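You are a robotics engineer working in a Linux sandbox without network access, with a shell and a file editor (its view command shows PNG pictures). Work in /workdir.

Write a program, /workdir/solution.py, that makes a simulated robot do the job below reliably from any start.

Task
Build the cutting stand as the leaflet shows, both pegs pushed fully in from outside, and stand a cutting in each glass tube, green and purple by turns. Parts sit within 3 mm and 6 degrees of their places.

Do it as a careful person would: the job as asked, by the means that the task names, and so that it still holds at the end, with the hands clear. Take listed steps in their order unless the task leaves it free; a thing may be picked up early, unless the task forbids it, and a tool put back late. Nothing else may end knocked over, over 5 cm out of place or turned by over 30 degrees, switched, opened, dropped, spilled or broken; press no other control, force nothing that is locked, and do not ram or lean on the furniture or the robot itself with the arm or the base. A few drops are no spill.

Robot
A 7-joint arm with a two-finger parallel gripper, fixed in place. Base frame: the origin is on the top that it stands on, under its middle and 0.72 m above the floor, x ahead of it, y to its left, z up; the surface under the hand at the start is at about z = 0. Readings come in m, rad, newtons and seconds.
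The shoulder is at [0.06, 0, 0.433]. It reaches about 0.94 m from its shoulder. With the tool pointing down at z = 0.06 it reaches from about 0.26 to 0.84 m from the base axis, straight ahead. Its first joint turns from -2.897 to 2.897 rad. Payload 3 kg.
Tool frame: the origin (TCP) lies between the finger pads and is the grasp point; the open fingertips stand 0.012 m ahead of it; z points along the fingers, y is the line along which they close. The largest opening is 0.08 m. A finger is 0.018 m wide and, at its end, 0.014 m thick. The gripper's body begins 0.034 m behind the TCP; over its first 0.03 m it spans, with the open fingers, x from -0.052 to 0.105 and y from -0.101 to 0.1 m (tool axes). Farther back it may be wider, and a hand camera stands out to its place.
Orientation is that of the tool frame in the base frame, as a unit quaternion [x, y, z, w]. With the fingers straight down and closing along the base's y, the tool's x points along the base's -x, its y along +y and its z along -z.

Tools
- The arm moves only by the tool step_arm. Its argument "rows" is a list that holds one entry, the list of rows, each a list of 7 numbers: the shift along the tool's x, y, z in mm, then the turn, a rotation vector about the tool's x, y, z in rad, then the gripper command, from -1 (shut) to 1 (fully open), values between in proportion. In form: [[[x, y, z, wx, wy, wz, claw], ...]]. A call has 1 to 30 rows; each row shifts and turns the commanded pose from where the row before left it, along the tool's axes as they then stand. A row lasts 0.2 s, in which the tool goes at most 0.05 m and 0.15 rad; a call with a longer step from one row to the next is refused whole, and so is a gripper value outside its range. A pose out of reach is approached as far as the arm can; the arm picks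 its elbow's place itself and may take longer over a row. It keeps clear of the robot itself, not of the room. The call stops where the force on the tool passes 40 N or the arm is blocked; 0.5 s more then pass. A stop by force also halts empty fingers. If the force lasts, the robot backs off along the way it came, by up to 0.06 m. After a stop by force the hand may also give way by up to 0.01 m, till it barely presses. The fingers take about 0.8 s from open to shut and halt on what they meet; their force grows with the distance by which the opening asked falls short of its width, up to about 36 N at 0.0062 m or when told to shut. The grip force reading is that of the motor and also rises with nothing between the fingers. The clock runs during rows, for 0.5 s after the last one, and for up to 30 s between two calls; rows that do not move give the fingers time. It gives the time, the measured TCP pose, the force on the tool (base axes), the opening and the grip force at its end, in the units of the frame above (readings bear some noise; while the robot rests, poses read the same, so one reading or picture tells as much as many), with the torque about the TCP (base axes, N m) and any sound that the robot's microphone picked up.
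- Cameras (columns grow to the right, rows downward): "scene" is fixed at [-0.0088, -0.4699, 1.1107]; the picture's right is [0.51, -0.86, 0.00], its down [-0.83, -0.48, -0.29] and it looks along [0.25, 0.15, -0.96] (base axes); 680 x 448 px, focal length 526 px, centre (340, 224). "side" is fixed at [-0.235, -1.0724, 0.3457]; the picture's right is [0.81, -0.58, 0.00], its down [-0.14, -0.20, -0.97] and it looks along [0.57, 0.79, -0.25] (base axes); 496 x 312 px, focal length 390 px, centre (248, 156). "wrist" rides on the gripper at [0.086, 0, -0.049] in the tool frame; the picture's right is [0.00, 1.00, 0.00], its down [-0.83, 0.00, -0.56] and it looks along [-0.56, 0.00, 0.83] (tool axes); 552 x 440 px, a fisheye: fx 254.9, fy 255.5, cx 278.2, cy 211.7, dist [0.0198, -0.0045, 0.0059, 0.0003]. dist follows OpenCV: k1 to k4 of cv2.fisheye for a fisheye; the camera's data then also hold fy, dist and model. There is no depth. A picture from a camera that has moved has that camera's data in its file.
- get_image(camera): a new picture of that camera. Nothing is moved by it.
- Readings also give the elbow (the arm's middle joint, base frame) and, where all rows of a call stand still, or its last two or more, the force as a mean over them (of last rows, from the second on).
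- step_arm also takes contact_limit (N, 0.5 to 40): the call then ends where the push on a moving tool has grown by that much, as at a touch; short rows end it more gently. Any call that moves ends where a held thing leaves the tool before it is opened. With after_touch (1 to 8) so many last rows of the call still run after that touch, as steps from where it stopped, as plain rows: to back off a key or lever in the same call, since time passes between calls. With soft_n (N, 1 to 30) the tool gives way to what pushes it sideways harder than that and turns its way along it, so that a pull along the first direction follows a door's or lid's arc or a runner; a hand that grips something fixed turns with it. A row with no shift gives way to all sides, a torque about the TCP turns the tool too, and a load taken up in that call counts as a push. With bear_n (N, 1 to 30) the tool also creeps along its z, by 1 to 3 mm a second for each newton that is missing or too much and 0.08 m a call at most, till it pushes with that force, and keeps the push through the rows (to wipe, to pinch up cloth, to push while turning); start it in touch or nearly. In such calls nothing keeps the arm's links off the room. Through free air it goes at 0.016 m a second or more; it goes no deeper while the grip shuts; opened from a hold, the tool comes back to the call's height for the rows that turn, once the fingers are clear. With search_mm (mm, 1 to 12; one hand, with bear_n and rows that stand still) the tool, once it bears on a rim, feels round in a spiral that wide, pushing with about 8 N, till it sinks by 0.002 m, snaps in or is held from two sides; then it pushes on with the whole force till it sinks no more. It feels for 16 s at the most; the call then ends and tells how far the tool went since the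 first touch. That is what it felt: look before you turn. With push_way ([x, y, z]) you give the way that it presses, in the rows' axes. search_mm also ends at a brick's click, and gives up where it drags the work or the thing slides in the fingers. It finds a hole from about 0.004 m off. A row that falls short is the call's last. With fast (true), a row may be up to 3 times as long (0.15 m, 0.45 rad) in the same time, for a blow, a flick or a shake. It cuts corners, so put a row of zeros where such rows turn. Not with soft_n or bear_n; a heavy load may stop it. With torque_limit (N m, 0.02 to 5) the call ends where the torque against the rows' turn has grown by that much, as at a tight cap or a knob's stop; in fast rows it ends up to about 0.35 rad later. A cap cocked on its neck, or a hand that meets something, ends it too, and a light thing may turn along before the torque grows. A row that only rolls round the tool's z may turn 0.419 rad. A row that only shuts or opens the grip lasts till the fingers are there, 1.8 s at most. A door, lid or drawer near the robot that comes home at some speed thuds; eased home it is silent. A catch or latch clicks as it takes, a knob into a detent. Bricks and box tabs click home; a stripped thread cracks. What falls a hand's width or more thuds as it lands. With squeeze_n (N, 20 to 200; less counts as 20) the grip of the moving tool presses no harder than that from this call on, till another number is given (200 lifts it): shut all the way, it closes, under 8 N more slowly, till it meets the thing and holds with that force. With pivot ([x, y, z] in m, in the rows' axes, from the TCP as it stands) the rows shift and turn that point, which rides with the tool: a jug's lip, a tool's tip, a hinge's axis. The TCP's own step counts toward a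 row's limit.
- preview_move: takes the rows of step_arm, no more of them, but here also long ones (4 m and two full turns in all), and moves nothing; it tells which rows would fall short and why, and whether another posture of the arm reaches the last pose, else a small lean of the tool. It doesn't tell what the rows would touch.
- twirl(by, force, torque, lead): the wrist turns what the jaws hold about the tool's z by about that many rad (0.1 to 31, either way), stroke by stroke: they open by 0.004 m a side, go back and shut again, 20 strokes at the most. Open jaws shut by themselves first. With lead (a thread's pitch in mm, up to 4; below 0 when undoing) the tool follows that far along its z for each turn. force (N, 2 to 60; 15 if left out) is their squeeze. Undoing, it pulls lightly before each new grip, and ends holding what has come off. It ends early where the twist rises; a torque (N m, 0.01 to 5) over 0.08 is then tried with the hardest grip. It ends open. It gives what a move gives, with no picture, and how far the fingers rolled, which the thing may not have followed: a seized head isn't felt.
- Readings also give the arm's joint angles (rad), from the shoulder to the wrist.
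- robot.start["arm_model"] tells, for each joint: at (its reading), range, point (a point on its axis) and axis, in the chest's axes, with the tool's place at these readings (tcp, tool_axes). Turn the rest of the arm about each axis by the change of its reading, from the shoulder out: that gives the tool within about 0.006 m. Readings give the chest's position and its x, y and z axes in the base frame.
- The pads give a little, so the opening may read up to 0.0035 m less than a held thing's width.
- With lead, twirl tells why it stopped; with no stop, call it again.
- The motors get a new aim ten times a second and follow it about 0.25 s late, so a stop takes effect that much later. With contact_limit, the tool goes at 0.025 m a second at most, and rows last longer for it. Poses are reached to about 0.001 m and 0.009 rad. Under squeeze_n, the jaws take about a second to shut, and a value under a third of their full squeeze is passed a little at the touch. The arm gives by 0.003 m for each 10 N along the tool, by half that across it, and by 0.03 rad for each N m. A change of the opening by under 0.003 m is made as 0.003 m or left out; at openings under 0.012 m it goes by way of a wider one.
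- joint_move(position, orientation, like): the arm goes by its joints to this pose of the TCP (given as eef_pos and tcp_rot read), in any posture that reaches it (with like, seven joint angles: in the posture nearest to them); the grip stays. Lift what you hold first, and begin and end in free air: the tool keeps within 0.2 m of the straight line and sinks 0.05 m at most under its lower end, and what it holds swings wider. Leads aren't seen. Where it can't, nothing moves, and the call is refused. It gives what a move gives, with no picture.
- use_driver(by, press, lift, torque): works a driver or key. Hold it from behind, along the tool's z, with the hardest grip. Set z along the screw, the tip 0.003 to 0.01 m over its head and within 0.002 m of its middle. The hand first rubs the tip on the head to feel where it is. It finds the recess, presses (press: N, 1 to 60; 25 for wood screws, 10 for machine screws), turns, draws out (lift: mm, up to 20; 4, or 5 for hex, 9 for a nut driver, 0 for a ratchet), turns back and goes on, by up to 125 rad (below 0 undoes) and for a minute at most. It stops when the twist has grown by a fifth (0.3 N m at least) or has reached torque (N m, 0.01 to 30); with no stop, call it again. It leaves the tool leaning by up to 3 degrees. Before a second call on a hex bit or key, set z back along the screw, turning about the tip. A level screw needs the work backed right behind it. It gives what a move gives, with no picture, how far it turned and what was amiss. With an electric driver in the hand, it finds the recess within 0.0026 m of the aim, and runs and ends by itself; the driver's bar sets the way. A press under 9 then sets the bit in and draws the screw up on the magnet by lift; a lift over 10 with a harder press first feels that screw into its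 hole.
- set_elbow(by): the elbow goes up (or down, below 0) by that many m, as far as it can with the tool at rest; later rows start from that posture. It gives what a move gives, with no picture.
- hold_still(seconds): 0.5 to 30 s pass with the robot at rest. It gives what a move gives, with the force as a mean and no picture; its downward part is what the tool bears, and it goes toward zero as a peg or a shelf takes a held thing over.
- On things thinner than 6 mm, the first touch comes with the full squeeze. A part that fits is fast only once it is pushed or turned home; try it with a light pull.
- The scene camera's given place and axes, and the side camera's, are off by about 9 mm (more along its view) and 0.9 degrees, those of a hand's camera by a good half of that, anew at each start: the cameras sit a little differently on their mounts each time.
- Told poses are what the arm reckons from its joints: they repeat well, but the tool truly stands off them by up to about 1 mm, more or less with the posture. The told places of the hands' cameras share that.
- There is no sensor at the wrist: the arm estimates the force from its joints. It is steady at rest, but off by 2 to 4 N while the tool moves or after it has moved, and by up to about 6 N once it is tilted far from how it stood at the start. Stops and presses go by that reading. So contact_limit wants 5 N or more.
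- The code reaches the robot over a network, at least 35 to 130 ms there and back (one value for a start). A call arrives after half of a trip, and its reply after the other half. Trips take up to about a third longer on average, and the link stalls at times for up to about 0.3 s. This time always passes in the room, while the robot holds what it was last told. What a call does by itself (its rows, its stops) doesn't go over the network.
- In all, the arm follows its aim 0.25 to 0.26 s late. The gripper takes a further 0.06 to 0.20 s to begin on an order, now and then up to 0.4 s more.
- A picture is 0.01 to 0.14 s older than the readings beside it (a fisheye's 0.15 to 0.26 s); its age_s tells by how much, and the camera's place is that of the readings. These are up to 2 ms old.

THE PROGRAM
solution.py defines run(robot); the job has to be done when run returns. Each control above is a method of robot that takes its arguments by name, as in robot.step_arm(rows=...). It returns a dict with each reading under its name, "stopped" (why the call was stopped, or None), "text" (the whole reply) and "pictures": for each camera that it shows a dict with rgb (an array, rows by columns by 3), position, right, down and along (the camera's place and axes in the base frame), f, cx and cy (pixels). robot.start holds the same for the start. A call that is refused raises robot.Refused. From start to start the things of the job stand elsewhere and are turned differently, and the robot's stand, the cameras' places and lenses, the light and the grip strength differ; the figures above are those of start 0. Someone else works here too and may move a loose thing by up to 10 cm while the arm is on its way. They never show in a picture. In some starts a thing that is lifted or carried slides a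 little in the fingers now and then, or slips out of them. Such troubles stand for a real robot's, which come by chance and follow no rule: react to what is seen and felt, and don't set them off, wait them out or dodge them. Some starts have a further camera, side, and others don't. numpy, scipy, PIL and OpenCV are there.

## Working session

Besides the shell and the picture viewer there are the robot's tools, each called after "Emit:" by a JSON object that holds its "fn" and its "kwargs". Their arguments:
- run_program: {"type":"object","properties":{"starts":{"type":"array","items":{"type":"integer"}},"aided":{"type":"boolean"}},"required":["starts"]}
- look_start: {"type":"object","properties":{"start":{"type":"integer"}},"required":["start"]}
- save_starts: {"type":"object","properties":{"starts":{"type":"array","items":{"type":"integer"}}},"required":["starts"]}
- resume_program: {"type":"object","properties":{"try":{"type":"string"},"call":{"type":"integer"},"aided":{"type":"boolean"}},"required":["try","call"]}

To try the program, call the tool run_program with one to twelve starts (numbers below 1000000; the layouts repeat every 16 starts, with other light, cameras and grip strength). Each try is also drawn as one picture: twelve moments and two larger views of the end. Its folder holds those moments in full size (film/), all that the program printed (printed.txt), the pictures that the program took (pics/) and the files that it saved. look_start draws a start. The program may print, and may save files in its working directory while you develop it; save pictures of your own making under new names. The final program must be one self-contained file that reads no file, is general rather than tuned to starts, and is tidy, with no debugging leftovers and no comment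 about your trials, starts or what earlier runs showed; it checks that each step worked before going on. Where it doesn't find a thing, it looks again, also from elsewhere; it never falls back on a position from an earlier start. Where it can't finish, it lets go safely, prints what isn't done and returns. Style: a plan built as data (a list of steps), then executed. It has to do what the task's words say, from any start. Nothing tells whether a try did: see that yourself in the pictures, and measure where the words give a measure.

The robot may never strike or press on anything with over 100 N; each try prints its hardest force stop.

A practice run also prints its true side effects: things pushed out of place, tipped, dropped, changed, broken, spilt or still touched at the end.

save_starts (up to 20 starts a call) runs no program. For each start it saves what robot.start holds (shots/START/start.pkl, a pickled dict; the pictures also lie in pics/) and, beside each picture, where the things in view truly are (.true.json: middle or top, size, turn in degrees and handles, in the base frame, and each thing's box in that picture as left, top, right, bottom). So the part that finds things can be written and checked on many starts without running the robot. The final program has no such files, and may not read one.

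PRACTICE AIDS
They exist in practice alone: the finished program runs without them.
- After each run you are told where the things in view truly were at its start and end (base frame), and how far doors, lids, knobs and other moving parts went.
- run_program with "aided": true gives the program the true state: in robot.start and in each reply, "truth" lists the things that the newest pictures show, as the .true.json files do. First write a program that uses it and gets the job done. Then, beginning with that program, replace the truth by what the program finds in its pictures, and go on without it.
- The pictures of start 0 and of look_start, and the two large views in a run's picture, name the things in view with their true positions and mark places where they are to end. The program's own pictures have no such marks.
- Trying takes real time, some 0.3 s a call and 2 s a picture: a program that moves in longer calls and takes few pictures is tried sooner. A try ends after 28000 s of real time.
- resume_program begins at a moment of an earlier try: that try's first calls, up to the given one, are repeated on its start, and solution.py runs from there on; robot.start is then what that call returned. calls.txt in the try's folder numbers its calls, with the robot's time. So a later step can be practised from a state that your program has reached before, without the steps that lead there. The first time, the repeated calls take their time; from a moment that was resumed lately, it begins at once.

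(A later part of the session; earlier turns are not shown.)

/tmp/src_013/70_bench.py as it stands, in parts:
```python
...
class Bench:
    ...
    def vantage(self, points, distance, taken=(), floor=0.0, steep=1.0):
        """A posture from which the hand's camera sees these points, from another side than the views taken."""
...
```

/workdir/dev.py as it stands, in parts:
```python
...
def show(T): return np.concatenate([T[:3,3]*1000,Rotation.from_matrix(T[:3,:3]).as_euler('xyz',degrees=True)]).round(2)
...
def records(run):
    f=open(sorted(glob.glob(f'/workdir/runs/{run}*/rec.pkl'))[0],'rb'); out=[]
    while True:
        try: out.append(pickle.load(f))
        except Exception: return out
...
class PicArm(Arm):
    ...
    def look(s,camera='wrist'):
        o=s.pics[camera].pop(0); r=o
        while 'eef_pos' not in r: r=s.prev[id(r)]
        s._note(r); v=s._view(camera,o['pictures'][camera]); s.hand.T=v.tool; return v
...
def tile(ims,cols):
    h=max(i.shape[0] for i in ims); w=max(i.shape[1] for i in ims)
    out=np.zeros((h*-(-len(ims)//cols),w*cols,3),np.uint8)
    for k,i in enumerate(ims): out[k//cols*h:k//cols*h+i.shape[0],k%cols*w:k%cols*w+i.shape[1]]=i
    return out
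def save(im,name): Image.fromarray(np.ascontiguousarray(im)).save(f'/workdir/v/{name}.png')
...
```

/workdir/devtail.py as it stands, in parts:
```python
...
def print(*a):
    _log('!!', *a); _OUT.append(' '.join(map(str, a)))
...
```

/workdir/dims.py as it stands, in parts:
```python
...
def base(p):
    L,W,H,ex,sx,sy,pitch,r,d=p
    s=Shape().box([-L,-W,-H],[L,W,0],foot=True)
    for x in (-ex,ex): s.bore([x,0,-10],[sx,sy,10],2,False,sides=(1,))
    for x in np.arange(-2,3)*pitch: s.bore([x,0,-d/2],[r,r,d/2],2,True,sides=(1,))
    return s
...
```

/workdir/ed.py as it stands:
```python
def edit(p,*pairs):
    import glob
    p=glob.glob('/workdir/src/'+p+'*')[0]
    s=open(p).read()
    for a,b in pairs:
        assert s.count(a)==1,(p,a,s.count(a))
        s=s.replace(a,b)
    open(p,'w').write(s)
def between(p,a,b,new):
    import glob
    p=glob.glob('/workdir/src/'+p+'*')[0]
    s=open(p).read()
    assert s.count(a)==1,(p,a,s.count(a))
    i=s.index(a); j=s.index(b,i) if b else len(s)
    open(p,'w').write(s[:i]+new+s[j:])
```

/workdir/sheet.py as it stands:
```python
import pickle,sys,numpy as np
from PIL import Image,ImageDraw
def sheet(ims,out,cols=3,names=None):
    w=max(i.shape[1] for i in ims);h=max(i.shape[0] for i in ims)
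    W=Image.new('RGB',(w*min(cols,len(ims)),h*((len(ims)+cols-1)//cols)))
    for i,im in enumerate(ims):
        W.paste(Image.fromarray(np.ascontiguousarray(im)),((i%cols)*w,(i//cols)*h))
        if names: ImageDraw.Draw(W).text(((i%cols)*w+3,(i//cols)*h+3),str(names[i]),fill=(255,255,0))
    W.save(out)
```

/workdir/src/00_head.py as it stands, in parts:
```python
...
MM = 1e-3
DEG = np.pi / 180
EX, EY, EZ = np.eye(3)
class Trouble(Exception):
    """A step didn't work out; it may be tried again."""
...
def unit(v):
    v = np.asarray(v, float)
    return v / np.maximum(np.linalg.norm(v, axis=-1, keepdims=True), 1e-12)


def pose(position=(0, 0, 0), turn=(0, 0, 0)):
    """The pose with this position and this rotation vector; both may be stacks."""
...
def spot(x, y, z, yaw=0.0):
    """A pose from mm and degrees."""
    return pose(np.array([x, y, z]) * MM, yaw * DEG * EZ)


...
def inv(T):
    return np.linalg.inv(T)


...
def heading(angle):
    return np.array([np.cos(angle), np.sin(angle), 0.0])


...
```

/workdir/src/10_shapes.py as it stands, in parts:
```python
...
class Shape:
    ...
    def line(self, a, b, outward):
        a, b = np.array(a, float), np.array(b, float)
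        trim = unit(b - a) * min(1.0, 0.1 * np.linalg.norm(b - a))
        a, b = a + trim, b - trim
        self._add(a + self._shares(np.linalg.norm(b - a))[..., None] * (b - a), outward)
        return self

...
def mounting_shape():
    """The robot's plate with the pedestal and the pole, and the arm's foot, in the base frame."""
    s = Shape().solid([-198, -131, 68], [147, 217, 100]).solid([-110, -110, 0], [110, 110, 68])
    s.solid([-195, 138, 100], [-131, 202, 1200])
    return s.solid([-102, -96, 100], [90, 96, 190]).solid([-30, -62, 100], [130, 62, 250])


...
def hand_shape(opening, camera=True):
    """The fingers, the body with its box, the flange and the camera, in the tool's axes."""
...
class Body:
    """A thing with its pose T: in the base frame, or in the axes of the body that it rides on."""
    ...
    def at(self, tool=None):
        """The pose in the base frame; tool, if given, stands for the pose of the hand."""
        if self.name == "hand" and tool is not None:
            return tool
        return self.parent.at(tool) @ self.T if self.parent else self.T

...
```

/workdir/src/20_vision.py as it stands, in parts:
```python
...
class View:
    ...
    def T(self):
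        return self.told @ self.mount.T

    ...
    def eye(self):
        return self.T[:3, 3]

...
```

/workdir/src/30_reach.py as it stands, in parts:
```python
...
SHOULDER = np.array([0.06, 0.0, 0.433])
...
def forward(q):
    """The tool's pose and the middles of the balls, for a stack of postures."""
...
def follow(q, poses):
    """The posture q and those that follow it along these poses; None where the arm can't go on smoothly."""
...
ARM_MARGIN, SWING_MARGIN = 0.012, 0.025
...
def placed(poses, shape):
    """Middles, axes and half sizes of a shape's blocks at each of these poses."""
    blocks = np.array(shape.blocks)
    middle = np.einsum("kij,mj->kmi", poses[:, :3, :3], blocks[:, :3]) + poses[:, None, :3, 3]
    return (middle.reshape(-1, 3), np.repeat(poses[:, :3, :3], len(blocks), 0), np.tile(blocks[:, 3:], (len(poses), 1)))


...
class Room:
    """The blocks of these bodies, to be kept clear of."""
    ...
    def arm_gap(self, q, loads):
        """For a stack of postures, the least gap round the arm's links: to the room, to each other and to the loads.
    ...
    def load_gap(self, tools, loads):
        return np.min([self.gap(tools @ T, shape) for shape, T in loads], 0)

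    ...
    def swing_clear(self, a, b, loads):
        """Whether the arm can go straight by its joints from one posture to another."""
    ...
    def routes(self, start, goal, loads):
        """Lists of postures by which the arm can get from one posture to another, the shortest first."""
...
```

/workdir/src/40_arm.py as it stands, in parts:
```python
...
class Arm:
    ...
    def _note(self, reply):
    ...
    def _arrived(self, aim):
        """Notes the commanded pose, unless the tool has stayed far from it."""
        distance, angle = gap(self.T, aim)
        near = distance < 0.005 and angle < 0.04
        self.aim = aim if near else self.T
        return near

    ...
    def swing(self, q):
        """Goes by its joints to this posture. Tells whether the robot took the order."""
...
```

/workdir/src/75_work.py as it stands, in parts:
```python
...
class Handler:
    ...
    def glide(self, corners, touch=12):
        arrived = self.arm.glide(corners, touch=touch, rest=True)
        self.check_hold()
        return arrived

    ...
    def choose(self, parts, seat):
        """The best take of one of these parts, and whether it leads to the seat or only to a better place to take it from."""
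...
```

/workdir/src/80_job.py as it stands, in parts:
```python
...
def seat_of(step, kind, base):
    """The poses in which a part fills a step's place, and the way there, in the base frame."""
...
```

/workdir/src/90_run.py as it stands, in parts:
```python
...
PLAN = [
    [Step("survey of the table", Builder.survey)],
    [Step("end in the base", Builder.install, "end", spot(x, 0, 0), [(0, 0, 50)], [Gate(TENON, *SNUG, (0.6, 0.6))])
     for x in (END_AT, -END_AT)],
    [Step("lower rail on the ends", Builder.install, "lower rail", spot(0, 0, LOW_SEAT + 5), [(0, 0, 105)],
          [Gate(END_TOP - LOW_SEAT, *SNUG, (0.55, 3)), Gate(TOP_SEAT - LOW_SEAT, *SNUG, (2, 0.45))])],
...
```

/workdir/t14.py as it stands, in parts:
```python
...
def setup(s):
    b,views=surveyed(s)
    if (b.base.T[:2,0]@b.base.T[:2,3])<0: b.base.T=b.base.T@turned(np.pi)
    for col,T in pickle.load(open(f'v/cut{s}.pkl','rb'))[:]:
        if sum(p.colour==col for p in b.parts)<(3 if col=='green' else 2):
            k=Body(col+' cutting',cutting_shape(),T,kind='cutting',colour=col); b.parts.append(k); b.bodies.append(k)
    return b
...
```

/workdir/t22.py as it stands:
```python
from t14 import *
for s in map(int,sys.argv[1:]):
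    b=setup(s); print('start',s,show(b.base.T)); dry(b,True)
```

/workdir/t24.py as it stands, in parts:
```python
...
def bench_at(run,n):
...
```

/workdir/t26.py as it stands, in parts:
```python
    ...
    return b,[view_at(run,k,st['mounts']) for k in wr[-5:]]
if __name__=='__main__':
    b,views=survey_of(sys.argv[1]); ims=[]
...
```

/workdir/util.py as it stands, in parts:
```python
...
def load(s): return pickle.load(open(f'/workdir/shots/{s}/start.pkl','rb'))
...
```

```bash
cd /workdir && cat > t28.py <<'EOF'
from t24 import *
import os
room=Room([Body('mounting',mounting_shape())]); loads=[(hand_shape(.08),np.eye(4))]
seen=set()
for d in sorted(glob.glob('runs/01[3-7]*')):
    run=os.path.basename(d)
    if not os.path.exists(d+'/rec.pkl') or 'REFUSED' not in open(d+'/log.txt').read(): continue
    L=records(run); q=None; ok=[np.array(kw['like']) for nm,kw,o in L if nm=='joint_move' and not isinstance(o,str)]
    for k,(nm,kw,o) in enumerate(L):
        if isinstance(o,str):
            b=np.array(kw['like']); key=(tuple(q.round(1)),tuple(b.round(1)))
            if key in seen: continue
            seen.add(key)
            Q=np.linspace(q,b,40); T=forward(Q)[0]; p=T[:,:3,3]
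            sh=np.clip((p-p[0])@unit(p[-1]-p[0]),0,np.linalg.norm(p[-1]-p[0])); stray=np.linalg.norm(p-p[0]-sh[:,None]*unit(p[-1]-p[0]),axis=-1)
            print(run[2:],k,q.round(1),b.round(1),'z %.2f %.2f stray %.2f sink %.3f gap %.3f %.3f'%(p[0,2],p[-1,2],stray.max(),p[[0,-1],2].min()-p[:,2].min(),room.load_gap(T,loads).min(),room.arm_gap(Q,loads).min()),'later' if any(np.abs(x-b).max()<.02 for x in ok) else 'never')
        elif 'joint angles' in o: q=np.array(o['joint angles'])
    del L
EOF
python t28.py | sed -E 's/ +/ /g' | head -50
```

```text
Traceback (most recent call last):
  File "/workdir/t28.py", line 7, in <module>
    if not os.path.exists(d+'/rec.pkl') or 'REFUSED' not in open(d+'/log.txt').read(): continue
                                                            ~~~~^^^^^^^^^^^^^^
FileNotFoundError: [Errno 2] No such file or directory: 'runs/013_start4/log.txt'
```

```bash
cd /workdir && sed -i "s#runs/01\[3-7\]\*#runs/01[5-7]*#" t28.py && python t28.py | sed -E 's/ +/ /g' | head -40
```

```text
5_start14 1208 [ 1.4 0.2 -0.6 2.6 1.7 -0. -1.3] [0.8 0.8 0. 1.4 0.4 2. 0.4] z 0.23 0.29 stray 0.09 sink 0.001 gap 0.030 0.030 later
5_start14 1210 [ 1.4 0.2 -0.6 2.6 1.7 -0. -1.3] [0.7 0.7 0.1 1.4 0.4 2.1 0.4] z 0.23 0.35 stray 0.12 sink 0.000 gap 0.030 0.030 later
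5_start14 1211 [ 1.4 0.2 -0.6 2.6 1.7 -0. -1.3] [0.9 0.2 0. 1.8 0.2 1.6 0.4] z 0.23 0.41 stray 0.11 sink 0.000 gap 0.030 0.030 never
5_start14 1212 [ 1.4 0.2 -0.6 2.6 1.7 -0. -1.3] [0.8 0.3 0. 1.7 0.4 2.1 0.4] z 0.23 0.44 stray 0.16 sink 0.000 gap 0.030 0.030 never
5_start14 1213 [ 1.4 0.2 -0.6 2.6 1.7 -0. -1.3] [ 0.7 0. -0. 1.8 0.2 1.8 -0.4] z 0.23 0.50 stray 0.15 sink 0.000 gap 0.030 0.030 never
5_start14 1214 [ 1.4 0.2 -0.6 2.6 1.7 -0. -1.3] [ 1. -0.2 0. 2.2 0. 1.2 0.4] z 0.23 0.49 stray 0.11 sink 0.000 gap 0.030 0.030 never
5_start14 1765 [ 0.9 0.7 -0.3 2.1 -2.5 0. -3.3] [ 0.9 0.4 -0.3 1.8 -1. 1.1 -1.4] z 0.08 0.37 stray 0.09 sink 0.000 gap 0.030 0.030 never
5_start14 1767 [ 1. 0.6 -0.5 2.1 -2.5 -0.1 -3.3] [ 0.9 0.4 -0.3 1.8 -1. 1.1 -1.4] z 0.14 0.37 stray 0.09 sink 0.000 gap 0.030 0.030 never
5_start14 1768 [ 1. 0.6 -0.5 2.1 -2.5 -0.1 -3.3] [ 1. 0.4 -0.4 1.8 -1.1 1.1 -1.4] z 0.14 0.41 stray 0.09 sink 0.000 gap 0.030 0.030 never
5_start14 1769 [ 1. 0.6 -0.5 2.1 -2.5 -0.1 -3.3] [0.6 0.2 0.1 2.1 0.3 1.8 0.3] z 0.14 0.35 stray 0.17 sink 0.000 gap 0.030 0.030 never
5_start14 1772 [ 1.2 0.5 -0.7 2.1 -2.5 -0.2 -3.3] [ 1. 0.4 -0.4 1.8 -1.1 1.1 -1.4] z 0.20 0.41 stray 0.09 sink 0.000 gap 0.030 0.030 never
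5_start14 1773 [ 1.2 0.5 -0.7 2.1 -2.5 -0.2 -3.3] [ 1.1 0.4 -0.5 1.8 -1.1 1. -1.4] z 0.20 0.44 stray 0.09 sink 0.000 gap 0.030 0.030 never
5_start14 1774 [ 1.2 0.5 -0.7 2.1 -2.5 -0.2 -3.3] [0.6 0.2 0.1 2.1 0.3 1.8 0.3] z 0.20 0.35 stray 0.16 sink 0.000 gap 0.030 0.030 never
5_start14 1775 [ 1.2 0.5 -0.7 2.1 -2.5 -0.2 -3.3] [ 0.9 -0.2 0. 2.2 0. 1.2 0.2] z 0.20 0.49 stray 0.16 sink 0.000 gap 0.030 0.030 never
5_start14 1778 [ 1.4 0.5 -0.9 2.1 -2.6 -0.4 -3.2] [ 1.1 0.4 -0.5 1.8 -1.1 1. -1.4] z 0.26 0.44 stray 0.10 sink 0.000 gap 0.030 0.030 never
5_start14 1779 [ 1.4 0.5 -0.9 2.1 -2.6 -0.4 -3.2] [ 0.7 0.3 -0. 2.1 0.3 1.7 0.2] z 0.26 0.29 stray 0.14 sink 0.014 gap 0.030 0.030 never
5_start14 1780 [ 1.4 0.5 -0.9 2.1 -2.6 -0.4 -3.2] [ 1.2 0.4 -0.6 1.8 -1.1 0.9 -1.4] z 0.26 0.48 stray 0.09 sink 0.000 gap 0.030 0.030 never
5_start14 1781 [ 1.4 0.5 -0.9 2.1 -2.6 -0.4 -3.2] [0.6 0.2 0.1 2.1 0.3 1.8 0.3] z 0.26 0.35 stray 0.16 sink 0.001 gap 0.030 0.030 never
5_start14 1782 [ 1.4 0.5 -0.9 2.1 -2.6 -0.4 -3.2] [ 0.9 -0.2 0. 2.2 0. 1.2 0.2] z 0.26 0.49 stray 0.16 sink 0.000 gap 0.030 0.030 never
5_start14 1785 [ 1.6 0.4 -1.1 2. -2.7 -0.5 -3.1] [ 1.2 0.4 -0.6 1.8 -1.1 0.9 -1.4] z 0.32 0.48 stray 0.10 sink 0.000 gap 0.030 0.030 never
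5_start14 1786 [ 1.6 0.4 -1.1 2. -2.7 -0.5 -3.1] [0.6 0.2 0.1 2.1 0.3 1.8 0.3] z 0.32 0.35 stray 0.17 sink 0.022 gap 0.030 0.030 never
5_start14 1795 [ 1.7 0.4 -1.1 2. -2.9 -0.6 -2.9] [ 0.7 0.3 -0. 2.1 0.3 1.7 0.2] z 0.36 0.29 stray 0.17 sink 0.030 gap 0.030 0.030 never
5_start14 1796 [ 1.7 0.4 -1.1 2. -2.9 -0.6 -2.9] [ 0.6 -0.2 0. 2.2 0. 1.2 -2.9] z 0.36 0.49 stray 0.17 sink 0.002 gap 0.030 0.030 never
5_start14 1804 [ 1.7 0.4 -1.1 2. -2.9 -0.6 -2.9] [-0.2 0.8 0.6 2.4 -0.2 -0.1 -1. ] z 0.36 0.08 stray 0.08 sink 0.000 gap 0.030 0.030 never
5_start14 1805 [ 1.7 0.4 -1.1 2. -2.9 -0.6 -2.9] [-0.4 0.7 0.7 2.5 -0.2 -0. -0.9] z 0.36 0.14 stray 0.08 sink 0.003 gap 0.030 0.030 never
5_start14 1806 [ 1.7 0.4 -1.1 2. -2.9 -0.6 -2.9] [-1. 0.4 1.3 2.7 -0.2 0.1 -0.9] z 0.36 0.23 stray 0.10 sink 0.029 gap 0.030 0.030 never
5_start14 1807 [ 1.7 0.4 -1.1 2. -2.9 -0.6 -2.9] [ 0.1 0.2 0.3 2.3 -0.1 0.6 -1. ] z 0.36 0.26 stray 0.12 sink 0.000 gap 0.030 0.030 never
5_start14 1808 [ 1.7 0.4 -1.1 2. -2.9 -0.6 -2.9] [-0.5 0.2 1. 2.4 -0.2 0.8 -1.8] z 0.36 0.25 stray 0.12 sink 0.000 gap 0.030 0.030 never
5_start14 1811 [ 1.7 0.4 -1.1 2. -2.9 -0.6 -2.9] [ 0.5 -0.2 0. 2.2 0. 1.2 -1. ] z 0.36 0.49 stray 0.17 sink 0.002 gap 0.030 0.030 never
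5_start14 1813 [ 1.7 0.3 -1.1 2. -2.9 -0.6 -2.9] [ 0.6 -0.1 0.4 2.7 -2.1 0.7 -0.5] z 0.36 0.29 stray 0.05 sink 0.010 gap 0.030 0.030 never
5_start14 1814 [ 1.7 0.3 -1.1 2. -2.9 -0.6 -2.9] [ 1. -0.5 0. 2.7 -1.7 0.5 -1.1] z 0.36 0.44 stray 0.08 sink 0.020 gap 0.030 0.030 never
5_start14 1815 [ 1.7 0.3 -1.1 2. -2.9 -0.6 -2.9] [ 0.9 -0.7 0.1 2.7 -1.1 0.5 -1.6] z 0.36 0.55 stray 0.10 sink 0.008 gap 0.030 0.030 never
5_start14 1819 [ 1.7 0.3 -1.1 2. -2.9 -0.6 -2.9] [ 0.7 -0.3 0.3 2.4 -1. 0.8 -0.6] z 0.36 0.45 stray 0.11 sink 0.014 gap 0.030 0.030 never
5_start14 1822 [ 1.7 0.3 -1.1 2. -2.9 -0.6 -2.9] [-0.2 0.8 0.6 2.4 -0.2 -0.1 -1. ] z 0.36 0.08 stray 0.08 sink 0.000 gap 0.030 0.030 never
5_start14 1823 [ 1.7 0.3 -1.1 2. -2.9 -0.6 -2.9] [-0.4 0.7 0.7 2.5 -0.2 -0. -0.9] z 0.36 0.14 stray 0.08 sink 0.003 gap 0.030 0.030 never
5_start14 1824 [ 1.7 0.3 -1.1 2. -2.9 -0.6 -2.9] [-1. 0.4 1.3 2.7 -0.2 0.1 -0.9] z 0.36 0.23 stray 0.10 sink 0.027 gap 0.030 0.030 never
5_start14 1825 [ 1.7 0.3 -1.1 2. -2.9 -0.6 -2.9] [ 0.1 0.2 0.4 2.3 -0.1 0.6 -1. ] z 0.36 0.26 stray 0.12 sink 0.000 gap 0.030 0.030 never
5_start14 1826 [ 1.7 0.3 -1.1 2. -2.9 -0.6 -2.9] [-0.5 0.2 1. 2.4 -0.2 0.8 -1.8] z 0.36 0.25 stray 0.12 sink 0.000 gap 0.030 0.030 never
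5_start14 1829 [ 1.7 0.3 -1.1 2. -2.9 -0.6 -2.9] [ 0.5 -0.2 0. 2.2 0. 1.2 -1. ] z 0.36 0.49 stray 0.17 sink 0.002 gap 0.030 0.030 never
5_start14 1831 [ 1.7 0.3 -1.1 2. -2.9 -0.6 -2.9] [ 0.7 0.3 -0. 2.1 0.3 1.7 0.2] z 0.36 0.29 stray 0.17 sink 0.029 gap 0.030 0.030 never
```

```bash
cd /workdir && cat > t28.py <<'EOF'
from t24 import *
import os
D=[]
for d in sorted(glob.glob('runs/01[3-7]*')):
    run=os.path.basename(d)
    if not os.path.exists(d+'/rec.pkl'): continue
    f=open(d+'/rec.pkl','rb'); q=None;k=-1
    while True:
        try: nm,kw,o=pickle.load(f); k+=1
        except Exception: break
        if nm=='joint_move' and q is not None: D.append((run,k,q,np.array(kw['like']),None if isinstance(o,str) else np.array(o['joint angles']),None if isinstance(o,str) else o['time_s']-t,o if isinstance(o,str) else o['text']))
        if not isinstance(o,str) and 'joint angles' in o: q=np.array(o['joint angles']); t=o['time_s']
pickle.dump(D,open('v/swings.pkl','wb')); print(len(D))
EOF
python t28.py; cat > t29.py <<'EOF'
from dev import *
D=pickle.load(open('v/swings.pkl','rb'))
F=[];Y=[]
for run,k,a,b,end,dt,txt in D:
    s=np.linspace(0,1,40); Q=np.linspace(a,b,40); T=forward(Q)[0]; p=T[:,:3,3]
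    same=np.linalg.norm(p-(p[0]+s[:,None]*(p[-1]-p[0])),axis=1).max()
    tilt=np.arccos(-T[:,2,2].clip(-1,1))
    F.append([same,tilt.max()-max(tilt[0],tilt[-1]),tilt.max(),np.abs(b-a).max(),abs(a[4]),a[5],np.abs(b-a)[4],abs(a[4])-a[5]]); Y.append(end is None)
F=np.array(F);Y=np.array(Y)
for i,n in enumerate('same tiltover tilt dq q5 q6 dq5 mix'.split()): print(n,'ok',np.percentile(F[~Y,i],[0,1,50,99,100]),'ref',np.percentile(F[Y,i],[0,10,50,100]))
print('end dev',np.percentile([np.abs(e-b).max() for _,_,a,b,e,_,_ in D if e is not None],[50,90,99,100]))
for run,k,a,b,end,dt,txt in D:
    if end is not None and (abs(a[4])>1.3 or abs(b[4])>1.3): print(run[2:],k,a.round(1),b.round(1),round(dt,1))
EOF
python t29.py | sed -E 's/ +/ /g' | head -40
```

```text
1038
same ok [0. 0.001 0.014 0.126 0.159] ref [0.079 0.098 0.131 0.239]
tiltover ok [0. 0. 0. 0.087 0.446] ref [0. 0. 0.093 0.577]
tilt ok [0.003 0.01 0.45 1.311 1.661] ref [0.347 0.469 1.026 1.246]
dq ok [0.091 0.116 1.216 3.973 4.984] ref [1.702 1.792 2.691 3.587]
q5 ok [0. 0.002 0.244 2.542 2.822] ref [0.023 1.682 2.862 2.876]
q6 ok [-0.417 -0.216 0.881 1.813 2.059] ref [-0.576 -0.576 -0.567 0.485]
dq5 ok [0. 0.003 0.244 2.475 2.864] ref [0.742 1.436 2.657 3.159]
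mix ok [-1.867 -1.663 -0.609 2.211 2.981] ref [-0.462 1.726 3.434 3.443]
end dev [0.025 0.071 0.201 0.703]
3_start7 66 [ 0.4 0.4 -0. 2.3 0. 0.5 1.2] [-0.5 0.2 0.8 2.6 1.3 0.1 1.3] 2.8
3_start7 67 [-0.5 0.2 0.7 2.6 1.3 0.1 1.3] [-0.6 0.2 0.7 2.9 2.4 -0.2 1.7] 3.3
3_start7 83 [-0.7 0.2 0.8 2.8 2.6 -0.2 1.5] [0.2 0.9 0.2 1.7 0.3 0.7 0.9] 4.6
5_start12 298 [ 0.5 -0.2 0. 2.1 0. 1.2 -3.1] [ 0.4 0.1 0.4 2.9 2.2 0.1 -2.8] 5.2
5_start12 445 [ 0.6 0.1 0. 2.9 2.3 0.4 -2.9] [ 0.5 0.9 0. 1.6 -0. 1.2 -3.1] 4.0
5_start14 227 [ 0.8 -0.2 0. 2.1 0. 1.2 0.7] [ 1.4 0.2 -0.4 2.8 2.3 0.1 0.7] 5.1
5_start14 1002 [ 1.1 0.2 0.2 2.3 -0.6 0.7 -3.2] [ 1.3 -0. 0.1 2.8 2.2 -0.4 -2.2] 4.9
5_start14 1005 [ 1.2 -0. 0.2 2.8 2.2 -0.3 -2.2] [ 1.5 0.7 -0.2 2. -0. -0.1 -2.4] 7.0
5_start14 1199 [ 0.2 0.5 0.3 2.4 0.6 0.3 -0.9] [ 1.5 0.6 -0.6 2.3 2.2 0.2 -1.7] 4.0
5_start14 1200 [ 1.5 0.6 -0.7 2.3 2.2 0.2 -1.7] [ 1.5 0.8 -0.6 2.3 2.3 0.3 -1.7] 1.1
5_start14 1207 [ 1.4 0.8 -0.6 2.2 2.2 0.3 -1.7] [ 1.5 0.2 -0.6 2.6 1.7 -0. -1.3] 1.9
5_start14 1328 [ 1.2 0.1 -0.2 2.5 0.2 0.7 -3. ] [ 1.1 -0.3 -0.1 2.9 -2.5 -0.4 -2.8] 4.8
5_start14 1331 [ 1.1 -0.3 -0.1 2.9 -2.5 -0.4 -2.8] [ 1.5 0.5 -0.2 2.5 0.2 -0.2 -2.7] 6.5
5_start14 1606 [ 0.5 0.6 0.3 1.8 -0.5 1. -2.8] [ 0.9 -0.2 -0.1 2.9 -1.4 0.6 0.8] 5.9
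5_start14 1609 [ 0.8 -0.2 -0.1 2.9 -1.3 0.6 0.8] [ 0.8 0.6 -0.1 2.2 -0.5 0.6 -0.4] 4.7
5_start14 1615 [ 0.8 0.6 -0.1 2. -0.4 0.6 -2.9] [ 0.8 0.6 -0.2 2.3 2.1 0.3 0.7] 6.2
5_start14 1618 [ 0.8 0.6 -0.2 2.3 2.1 0.3 0.7] [ 0.5 0.3 -0.2 2.1 0.6 1.2 0.7] 3.5
5_start14 1757 [ 1.2 0.4 -0.7 2.1 -1.3 0.1 -2.9] [ 1. 0.6 -0.5 2.1 -2.5 -0.1 -3.3] 2.4
5_start14 1758 [ 1. 0.6 -0.5 2.1 -2.5 -0.1 -3.3] [ 0.8 0.7 -0.3 2.1 -2.5 0. -3.3] 1.0
5_start14 1766 [ 0.9 0.7 -0.3 2.1 -2.5 0. -3.3] [ 1. 0.6 -0.5 2.1 -2.5 -0.1 -3.3] 1.3
5_start14 1771 [ 1. 0.6 -0.5 2.1 -2.5 -0.1 -3.3] [ 1.2 0.5 -0.7 2.1 -2.5 -0.2 -3.3] 1.4
5_start14 1777 [ 1.2 0.5 -0.7 2.1 -2.5 -0.2 -3.3] [ 1.5 0.5 -1. 2.1 -2.5 -0.4 -3.2] 1.5
5_start14 1784 [ 1.4 0.5 -0.9 2.1 -2.6 -0.4 -3.2] [ 1.6 0.4 -1.2 2.1 -2.6 -0.5 -3.2] 1.3
5_start9 523 [ 1.4 0.9 0.1 1.4 -0.1 1. -2.8] [ 0.5 -0.1 0.2 2.8 2.4 1. 0.3] 7.9
5_start9 527 [ 0.5 -0.1 0.2 2.8 2.4 1. 0.3] [0.5 0. 0.2 2.5 0.8 0.9 0.9] 3.9
6_start14 34 [ 1.2 0.5 0.1 2.1 -0. 0.4 -0.3] [ 1.2 0.1 0.1 2.5 -2.6 0.5 -0.4] 4.2
6_start14 35 [ 1.2 0.1 0.2 2.5 -2.6 0.5 -0.4] [ 1.2 0.6 0.1 2.1 -2.7 0.7 -0.4] 1.7
6_start30 35 [ 1.1 0.7 0.2 1.7 0.1 0.8 -2. ] [ 2. 0.1 -0.5 2.5 -2.5 0.7 -0.3] 4.4
6_start30 36 [ 1.9 0.1 -0.4 2.5 -2.5 0.7 -0.3] [ 1.8 0.7 -0.3 2.1 -2.5 0.8 -0. ] 1.7
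7_start1 34 [ 0.2 0.9 0.3 1.4 -0.1 1.1 -2.1] [0.4 0.1 0.1 2.5 2.8 0.5 0.1] 4.7
7_start1 35 [0.4 0.1 0.1 2.5 2.8 0.5 0.1] [0.5 0.6 0. 2.1 2.8 0.7 0. ] 1.7
```

```bash
cd /workdir && cat > t29.py <<'EOF'
from dev import *
D=pickle.load(open('v/swings.pkl','rb'))
F=[];Y=[];tt=[]
for run,k,a,b,end,dt,txt in D:
    s=np.linspace(0,1,30); Q=np.linspace(a,b,30); T=forward(Q)[0]; p=T[:,:3,3]
    dev=lambda p:np.linalg.norm(p-(p[0]+s[:,None]*(p[-1]-p[0])),axis=1).max()
    R=Rotation.from_matrix(T[0,:3,:3].T@T[-1,:3,:3]).as_rotvec()
    S=T[0,:3,:3]@Rotation.from_rotvec(s[:,None]*R).as_matrix()
    ang=Rotation.from_matrix(S.transpose(0,2,1)@T[:,:3,:3]).magnitude()
    z=T[:,:3,2]; zs=unit(z[0]+s[:,None]*(z[-1]-z[0])); zd=np.arccos((z*zs).sum(1).clip(-1,1))
    zn=np.arccos((z@zs.T).clip(-1,1)).min(1)
    F.append([dev(p),ang.max(),zd.max(),zn.max(),np.minimum(np.arccos((z@z[0]).clip(-1,1)),np.arccos((z@z[-1]).clip(-1,1))).max(),np.linalg.norm(R)]); Y.append(end is None)
    if end is not None: tt.append((np.abs(end-a).max(),np.linalg.norm(np.diff(p,axis=0),axis=1).sum(),dt))
F=np.array(F);Y=np.array(Y)
for i,n in enumerate('same ang zdev znear zend total'.split()): print(n,'ok',np.percentile(F[~Y,i],[50,95,99,100]),'ref',np.percentile(F[Y,i],[0,10,50,100]))
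for f,y,d in sorted(zip(F.tolist(),Y,D),key=lambda e:e[0][2]):
    if (y and f[2]<.5) or (not y and f[2]>.36): print(int(y),np.round(f,2),d[0][2:],d[1])
EOF
python t29.py | sed -E 's/ +/ /g' | head -50
```

```text
same ok [0.014 0.072 0.125 0.159] ref [0.079 0.097 0.131 0.239]
ang ok [0.052 3.039 3.078 3.137] ref [0.132 0.573 3.037 3.139]
zdev ok [0.028 0.183 0.553 1.172] ref [0.113 0.161 0.567 1.179]
znear ok [0.024 0.175 0.525 1.172] ref [0.043 0.077 0.526 0.718]
zend ok [0.166 0.437 0.664 1.29 ] ref [0.223 0.23 0.574 0.921]
total ok [1.423 3.068 3.139 3.141] ref [0.434 1.124 1.495 3.112]
1 [0.09 3.11 0.11 0.04 0.23 1.12] 5_start14 1840
1 [0.09 3.12 0.12 0.05 0.22 1.12] 5_start14 1822
1 [0.09 3.12 0.12 0.05 0.23 1.13] 5_start14 1804
1 [0.1 3.12 0.12 0.07 0.23 1.12] 5_start14 1841
1 [0.1 3.12 0.12 0.08 0.23 1.12] 5_start14 1823
1 [0.1 3.12 0.13 0.07 0.23 1.13] 5_start14 1805
1 [0.12 3.06 0.16 0.07 0.23 1.12] 5_start14 1842
1 [0.12 3.06 0.16 0.07 0.23 1.12] 5_start14 1845
1 [0.12 3.06 0.16 0.08 0.22 1.12] 5_start14 1824
1 [0.12 3.06 0.16 0.08 0.22 1.12] 5_start14 1827
1 [0.12 3.07 0.17 0.08 0.22 1.13] 5_start14 1806
1 [0.12 3.07 0.17 0.08 0.22 1.13] 5_start14 1809
1 [0.08 0.13 0.26 0.25 0.38 3.03] 5_start14 1813
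1 [0.09 3.04 0.35 0.34 0.34 3.11] 3_start7 65
1 [0.09 0.13 0.36 0.36 0.46 3.03] 5_start14 1814
1 [0.09 0.13 0.36 0.36 0.46 3.03] 5_start14 1816
0 [0.04 3.08 0.36 0.34 0.47 0.73] 5_start14 1615
0 [0.07 3.09 0.4 0.4 0.65 2.65] 5_start14 1636
1 [0.11 0.24 0.45 0.42 0.5 3.03] 5_start14 1815
1 [0.11 0.24 0.45 0.42 0.5 3.03] 5_start14 1817
1 [0.11 0.24 0.45 0.42 0.5 3.03] 5_start14 1818
1 [0.11 0.24 0.45 0.42 0.5 3.03] 5_start14 1820
1 [0.1 3.08 0.45 0.45 0.59 2.68] 5_start14 1768
1 [0.1 3.08 0.45 0.45 0.59 2.68] 5_start14 1770
1 [0.1 3.09 0.46 0.46 0.61 2.7 ] 5_start14 1765
1 [0.1 3.07 0.47 0.47 0.6 2.68] 5_start14 1773
1 [0.1 3.07 0.47 0.47 0.6 2.68] 5_start14 1776
1 [0.11 3.09 0.48 0.48 0.62 2.7 ] 5_start14 1767
1 [0.12 3.04 0.48 0.32 0.32 1.3 ] 5_start14 1807
1 [0.12 3.04 0.48 0.32 0.32 1.3 ] 5_start14 1810
1 [0.12 3.03 0.48 0.31 0.31 1.3 ] 5_start14 1843
1 [0.12 3.03 0.48 0.31 0.31 1.3 ] 5_start14 1846
1 [0.12 3.04 0.49 0.32 0.32 1.3 ] 5_start14 1825
1 [0.12 3.04 0.49 0.32 0.32 1.3 ] 5_start14 1828
1 [0.11 3.08 0.49 0.49 0.63 2.68] 5_start14 1772
0 [0.12 3.06 0.5 0.45 0.45 2.68] 5_start14 1002
0 [0.12 0.36 0.53 0.48 0.62 2.37] 5_start12 445
0 [0.14 0.54 0.54 0.44 0.44 2.35] 5_start12 298
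0 [0.13 3.04 0.55 0.54 0.56 3.1 ] 3_start7 83
0 [0.13 0.46 0.56 0.51 0.51 2.6 ] 5_start14 1328
0 [0.05 0.59 0.61 0.59 0.83 1.31] 3_start7 24
0 [0.15 0.59 0.62 0.56 0.56 2.1 ] 5_start14 227
0 [0.11 3.14 0.65 0.64 0.84 1.83] 7_start1 34
0 [0.05 0.53 0.71 0.7 0.88 1.62] 6_start30 35
```

```bash
cd /workdir && cat > /tmp/p2.py <<'EOF'
from ed import edit,between
between('30','    def routes(self, start, goal, loads):',None,'''    def exits(self, q, loads):
        """Postures in freer air, near and far, that the tool reaches from this one on a straight line."""
        tool, found = forward(q)[0], []
        ways = [EZ, -tool[:3, 2]] + [unit(up * EZ + heading(turn * DEG)) for up in (2, 0.6) for turn in range(0, 360, 45)]
        lines = pose(np.arange(27)[:, None] * 0.01 * np.array(ways)[:, None]) @ tool
        gaps = self.load_gap(lines.reshape(-1, 4, 4), loads).reshape(len(ways), -1)
        for length in (6, 15, 26):
            least = gaps[:, :length + 1].min(1)
            cost = np.array(ways) @ -EZ - 150 * gaps[:, length] - 60 * least
            for index in np.argsort(cost):
                path = follow(q, lines[index, length % 5 + 5:length + 1:5]) if least[index] > min(gaps[0, 0] - MM, 0.005) else None
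                if path is not None and self.arm_gap(path[1:], loads).min() > ARM_MARGIN:
                    found.append(path[-1])
                    break
        return found

    def route(self, start, goal, loads, barred):
        """The shortest way from one posture to another that has none of the barred legs; None if there is none.

        Each leg is a posture, and whether it takes a careful straight move of the tool, as in a tight spot.
        """
        def allowed(a, b):
            return all(np.abs(np.array([a, b]) - leg).max() > 0.1 for leg in barred)

        if allowed(start, goal) and self.swing_clear(start, goal, loads):
            return [(goal, False)]
        first, last = self.exits(start, loads), self.exits(goal, loads)
        hubs = [np.array([np.arctan2(*(forward(q)[0][:3, 3] - SHOULDER)[1::-1]).clip(-2.6, 2.6), -0.2, 0, 2.15, 0, 1.19, q[6]])
                for q in (start, goal)]
        nodes = [start] + first + hubs + [(a + b) / 2 for a in first[-2:] for b in last[-2:]] + last + [goal]
        queue, reached = [(0.0, 0, 0, False, [])], set()
        while queue:
            length, i, j, straight, legs = heapq.heappop(queue)
            if j in reached or j and not (allowed(nodes[i], nodes[j]) and (straight or self.swing_clear(nodes[i], nodes[j], loads))):
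                continue
            reached.add(j)
            if j == len(nodes) - 1:
                return [(nodes[k], straight) for k, straight in legs]
            for k in set(range(len(nodes))) - reached:
                tight = j == 0 and k <= len(first) or k == len(nodes) - 1 and j >= k - len(last)
                for straight in {False, tight}:
                    cost = np.abs(nodes[k] - nodes[j]).max() * (1 + 4 * straight) + 0.5 + 2 * straight
                    heapq.heappush(queue, (length + cost, j, k, straight, legs + [(k, straight)]))
        return None
''')
edit('00',('import functools\n','import functools\nimport heapq\n'))
between('40','    def swing(self, q):','    def look(','''    def swing(self, q):
        """Goes by its joints to this posture, in halves if the robot won't do it at once. Tells whether it got there."""
        T = forward(q)[0]
        try:
            self._note(self.robot.joint_move(position=T[:3, 3].tolist(), like=q.tolist(),
                                             orientation=Rotation.from_matrix(T[:3, :3]).as_quat().tolist()))
        except self.robot.Refused:
            return np.abs(q - self.q).max() > 0.6 and self.swing((self.q + q) / 2) and self.swing(q)
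        self._arrived(T)
        return not self.stopped

''')
between('70','    def go(self, q):','    def vantage(','''    def air(self):
        """The room for quick moves: it also spares the places where lost things may be."""
        return Room([body for body in self.bodies if body.parent is not self.arm.hand] + list(self.haunts.values()))

    def go(self, q):
        """Takes the arm to a posture through free air."""
        arm, barred = self.arm, []
        for _ in range(6):
            route = self.air().route(arm.q, q, self.loads(), barred)
            if route is None:
                break
            for stop, straight in route:
                start = arm.q
                if not (arm.glide([forward(stop)[0]], touch=12) if straight else arm.swing(stop)):
                    break
            else:
                return
            if arm.stopped:
                arm.glide([forward((arm.q + start) / 2)[0]], touch=15)
                raise Trouble("the arm met something on its way")
            barred.append(np.array([start, stop]))
        raise Trouble("no free way for the arm")

''')
edit('70',
 ('        room, loads = self.room(), self.loads()\n        able','        room, loads = self.air(), self.loads()\n        able'),
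 ('        self.sightings = []\n','        self.sightings = []\n        self.haunts = {}        # for each lost thing, a block round the place where it may be\n'))
EOF
python /tmp/p2.py; cat > t27.py <<'EOF'
from t24 import *
for run,n,stage,k in (('015_start4',242,4,1),('015_start9',714,6,2)):
    w=bench_at(run,n); b=w.bench; step=PLAN[stage][k]
    loose=[p for p in b.parts if p.name==step.part and p not in w.homes and p in b.bodies]
    take,direct=w.choose(loose,seat_of(step,loose[0].kind,b.base.T))
    room,loads=b.room(),b.loads(); t=time.time()
    r=room.route(b.arm.q,take.q,loads,[]); print(time.time()-t)
    for q,s in r: print(q,s,show(forward(q)[0]))
EOF
python t27.py; (python t22.py 0 1 2 3 4 5 6 7 > v/p22a.txt &  python t22.py 8 9 10 11 12 13 14 15 > v/p22b.txt; wait); cat v/p22a.txt v/p22b.txt | cut -c1-150
```

```text
0.10908269882202148
[ 0.871  0.059 -0.097  2.329 -0.164  1.032 -0.74 ] False [399.61 300.51 298.13 173.87 -16.63 -86.49]
[ 0.408  0.15   0.009  2.988  0.033  0.005 -1.216] False [335.5  119.37 142.32 179.9    0.05 -88.31]
[ 0.397  0.448  0.017  2.902  0.029 -0.207 -1.216] True [335.5  119.37  82.32 179.9    0.05 -88.31]
0.15172839164733887
[0.986 0.242 0.267 2.77  0.971 0.448 1.729] False [ 133.88  305.21  129.9  -154.84   -4.74   97.27]
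[0.909 0.487 0.3   2.626 0.965 0.344 1.654] True [ 152.85  324.19   76.23 -154.84   -4.74   97.27]
start 0 [ 212.43 -215.13   22.67   -0.06    0.06  -61.  ]
   end in the base PARK(2.2) PARK(1.4) PARK(0.9)  NONE 2.3
   lower rail on the ends PARK(3.4) PARK(3.8) PARK(3.8)  NONE 5.4
   top rail on the ends PARK(3.4) PARK(3.8) PARK(3.8)  NONE 7.4
   peg fully in its end PARK(4.0)  2.6 grip [-14.   0.   7.] 14 tilt 0 0 cam 0.0 lift 2 put 1.8 [ 84.3 180. ] 1.5 s
   peg fully in its end PARK(6.1) PARK(2.3) PARK(2.3)  NONE 1.8
start 1 [555.63  71.86  20.25  -0.23   0.1   50.33]
   top rail on the ends  NONE 0.9
start 2 [ 240.64 -280.48   21.88   -0.03   -0.05  -88.57]
   peg fully in its end  NONE 1.3
   peg fully in its end  NONE 0.6
   purple cutting in tube 2 PARK(16.2)  2.2 grip [  5.  -2. 112.] 5 tilt 25 60 cam 0.9 lift 2 put 1.7 [ 20.19 159.34] 4.0 s
   purple cutting in tube 4  NONE 0.9
   green cutting in tube 5 PARK(4.9)  2.1 grip [  4.  -1. 111.] 5 tilt 10 75 cam 1.0 lift 2 put 2.0 [ 19.41 154.87] 2.7 s
start 3 [349.51 313.58  22.41  -0.16  -0.02  84.61]
   green cutting in tube 3 PARK(3.5)  2.9 grip [ -3.   3. 111.] 5 tilt 10 75 cam 1.0 lift 2 put 2.9 [ 19.41 -17.99] 4.8 s
   green cutting in tube 5  NONE 1.1
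start 4 [333.39 338.79  22.44   0.01   0.1   99.72]
start 5 [ 408.87 -315.62   22.08    0.01    0.1    -1.2 ]
start 6 [313.97 352.58  22.16   0.09  -0.03  81.78]
   purple cutting in tube 2 PARK(5.5)  3.3 grip [ -5.   2. 112.] 5 tilt 25 60 cam 0.9 lift 2 put 2.3 [ 20.19 -32.77] 10.5 s
   green cutting in tube 3 PARK(3.8)  3.4 grip [  4.  -1. 111.] 5 tilt 10 75 cam 1.0 lift 2 put 3.4 [ 19.41 138.08] 6.1 s
   purple cutting in tube 4  NONE 1.2
   green cutting in tube 5 PARK(4.1)  3.3 grip [ -5.   2. 112.] 5 tilt 25 60 cam 0.9 lift 2 put 2.3 [20.19 40.13] 3.6 s
start 7 [346.76  53.5   22.87   0.12   0.1   40.71]
   purple cutting in tube 4 PARK(5.0)  4.6 grip [ -4.   2. 111.] 5 tilt 10 75 cam -1.0 lift 2 put 3.8 [ 44.41 112.49] 3.4 s
start 8 [ 221.07 -107.96   21.8     0.06    0.04 -103.11]
   lower rail on the ends  9.2 grip [88.  0.  5.] 56 tilt 10 10 cam 0.2 lift 3 put 2.9 [29. -0.] 0.4 s
   peg fully in its end  NONE 1.9
   peg fully in its end  NONE 1.0
   tube 3 in the stand PARK(0.0) PARK(0.0) PARK(0.0)  NONE 5.2
   green cutting in tube 5 PARK(1.6)  2.2 grip [  4.  -2. 111.] 5 tilt 10 75 cam 1.0 lift 2 put 1.8 [ 19.41 157.94] 2.6 s
start 9 [339.17 367.41  22.66  -0.07   0.01 106.1 ]
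   green cutting in tube 5 PARK(6.3)  3.0 grip [  3.  -3. 111.] 5 tilt 10 75 cam -1.0 lift 2 put 2.8 [ 19.41 -53.85] 4.1 s
start 10 [ 398.74 -341.25   23.36    0.08    0.07    3.64]
   purple cutting in tube 4  NONE 1.2
start 11 [319.26 380.78  22.48  -0.03   0.08  85.86]
   purple cutting in tube 2 PARK(5.0)  2.0 grip [ -0.  -8. 114.] 5 tilt 25 60 cam -0.9 lift 2 put 1.4 [ 18.45 -14.43] 6.3 s
   purple cutting in tube 4  NONE 0.9
start 12 [327.18 377.45  22.35  -0.13   0.09  76.12]
   purple cutting in tube 4  8.1 grip [ 7. -6. 84.] 5 tilt 8 105 cam 1.0 lift 2 put 5.1 [ 65.42 -51.07] 0.2 s
   green cutting in tube 5 PARK(4.3)  3.4 grip [ -5.   2. 112.] 5 tilt 25 60 cam -0.9 lift 2 put 2.5 [20.19 19.03] 2.8 s
start 13 [341.4  350.71  21.16  -0.25   0.14  89.63]
   purple cutting in tube 2 PARK(6.5)  3.7 grip [  4.  -2. 111.] 5 tilt 10 75 cam 1.0 lift 2 put 3.6 [  44.41 -112.14] 5.1 s
   purple cutting in tube 4  NONE 1.4
   green cutting in tube 5 PARK(5.0)  2.2 grip [  4.   1. 111.] 5 tilt 10 75 cam 1.0 lift 2 put 2.1 [  19.41 -149.33] 2.8 s
start 14 [336.87 389.51  22.52   0.    -0.    65.59]
   purple cutting in tube 2 PARK(4.1)  2.9 grip [  4.  -2. 111.] 5 tilt 10 75 cam 1.0 lift 2 put 2.9 [ 44.41 160.02] 10.0 s
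   green cutting in tube 5 PARK(3.9)  2.6 grip [ -4.   1. 111.] 5 tilt 10 75 cam 1.0 lift 2 put 2.6 [ 19.41 -25.97] 3.2 s
start 15 [ 212.68 -322.7    23.51   -0.06    0.25  -74.52]
   peg fully in its end PARK(4.3)  1.5 grip [-17.   0.   9.] 14 tilt 15 15 cam -0.3 lift 2 put 0.6 [ 84.3 180. ] 1.0 s
   peg fully in its end  NONE 0.7
   purple cutting in tube 4  NONE 0.9
   green cutting in tube 5  9.7 grip [-8.  5. 84.] 5 tilt 19 105 cam 1.0 lift 2 put 4.6 [ 65.42 -30.66] 0.3 s
```

```bash
cd /workdir && cat > top.py <<'EOF'
from dev import *
def top(b,extra=(),xr=(-250,900),yr=(-750,750),res=3.2,label='',axes=np.eye(4)):
    W,H=int((yr[1]-yr[0])/res),int((xr[1]-xr[0])/res); im=np.full((H,W,3),235,np.uint8)
    px=lambda p:np.stack([(yr[1]-p[...,1]*1e3)/res,(xr[1]-p[...,0]*1e3)/res],-1)
    cols={'mounting':(90,90,90),'leaflet':(200,200,255),'counter':(150,130,110),'tray':(190,190,150),'board':(210,180,130),'base':(120,70,30),'rail':(160,100,40),'end':(230,120,0),'peg':(255,0,0),'tube':(0,180,255),'hand':(0,0,0)}
    items=[]
    for x in list(b.bodies)+list(extra):
        if x.kind=='table': continue
        for m,a,h in zip(*placed((inv(axes)@x.at())[None],x.shape)):
            c=m+(np.array(list(itertools.product((-1,1),repeat=3)))*h)@a.T
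            items.append((c[:,2].max() if x.kind not in('leaflet','counter') else -1,c,x))
    for z,c,x in sorted(items,key=lambda e:e[0]):
        hull=cv2.convexHull((px(c)*16).clip(-1e6,1e6).astype(np.int32)); col=cols.get(x.kind,(0,160,0) if x.colour=='green' else (160,0,160))
        if x.kind!='hand': cv2.fillPoly(im,[hull],col,cv2.LINE_AA,4)
        cv2.polylines(im,[hull],True,(0,0,0) if x.kind!='hand' else (255,0,0),1,cv2.LINE_AA,4)
    cv2.putText(im,label,(5,20),0,.7,(255,0,0),2)
    return im
if __name__=='__main__':
    from t14 import setup
    save(tile([top(setup(int(s)),label=s) for s in sys.argv[1:]],3),'ov')
EOF
python top.py 0 2 8 15 1 7
```

```text
(no output)
```

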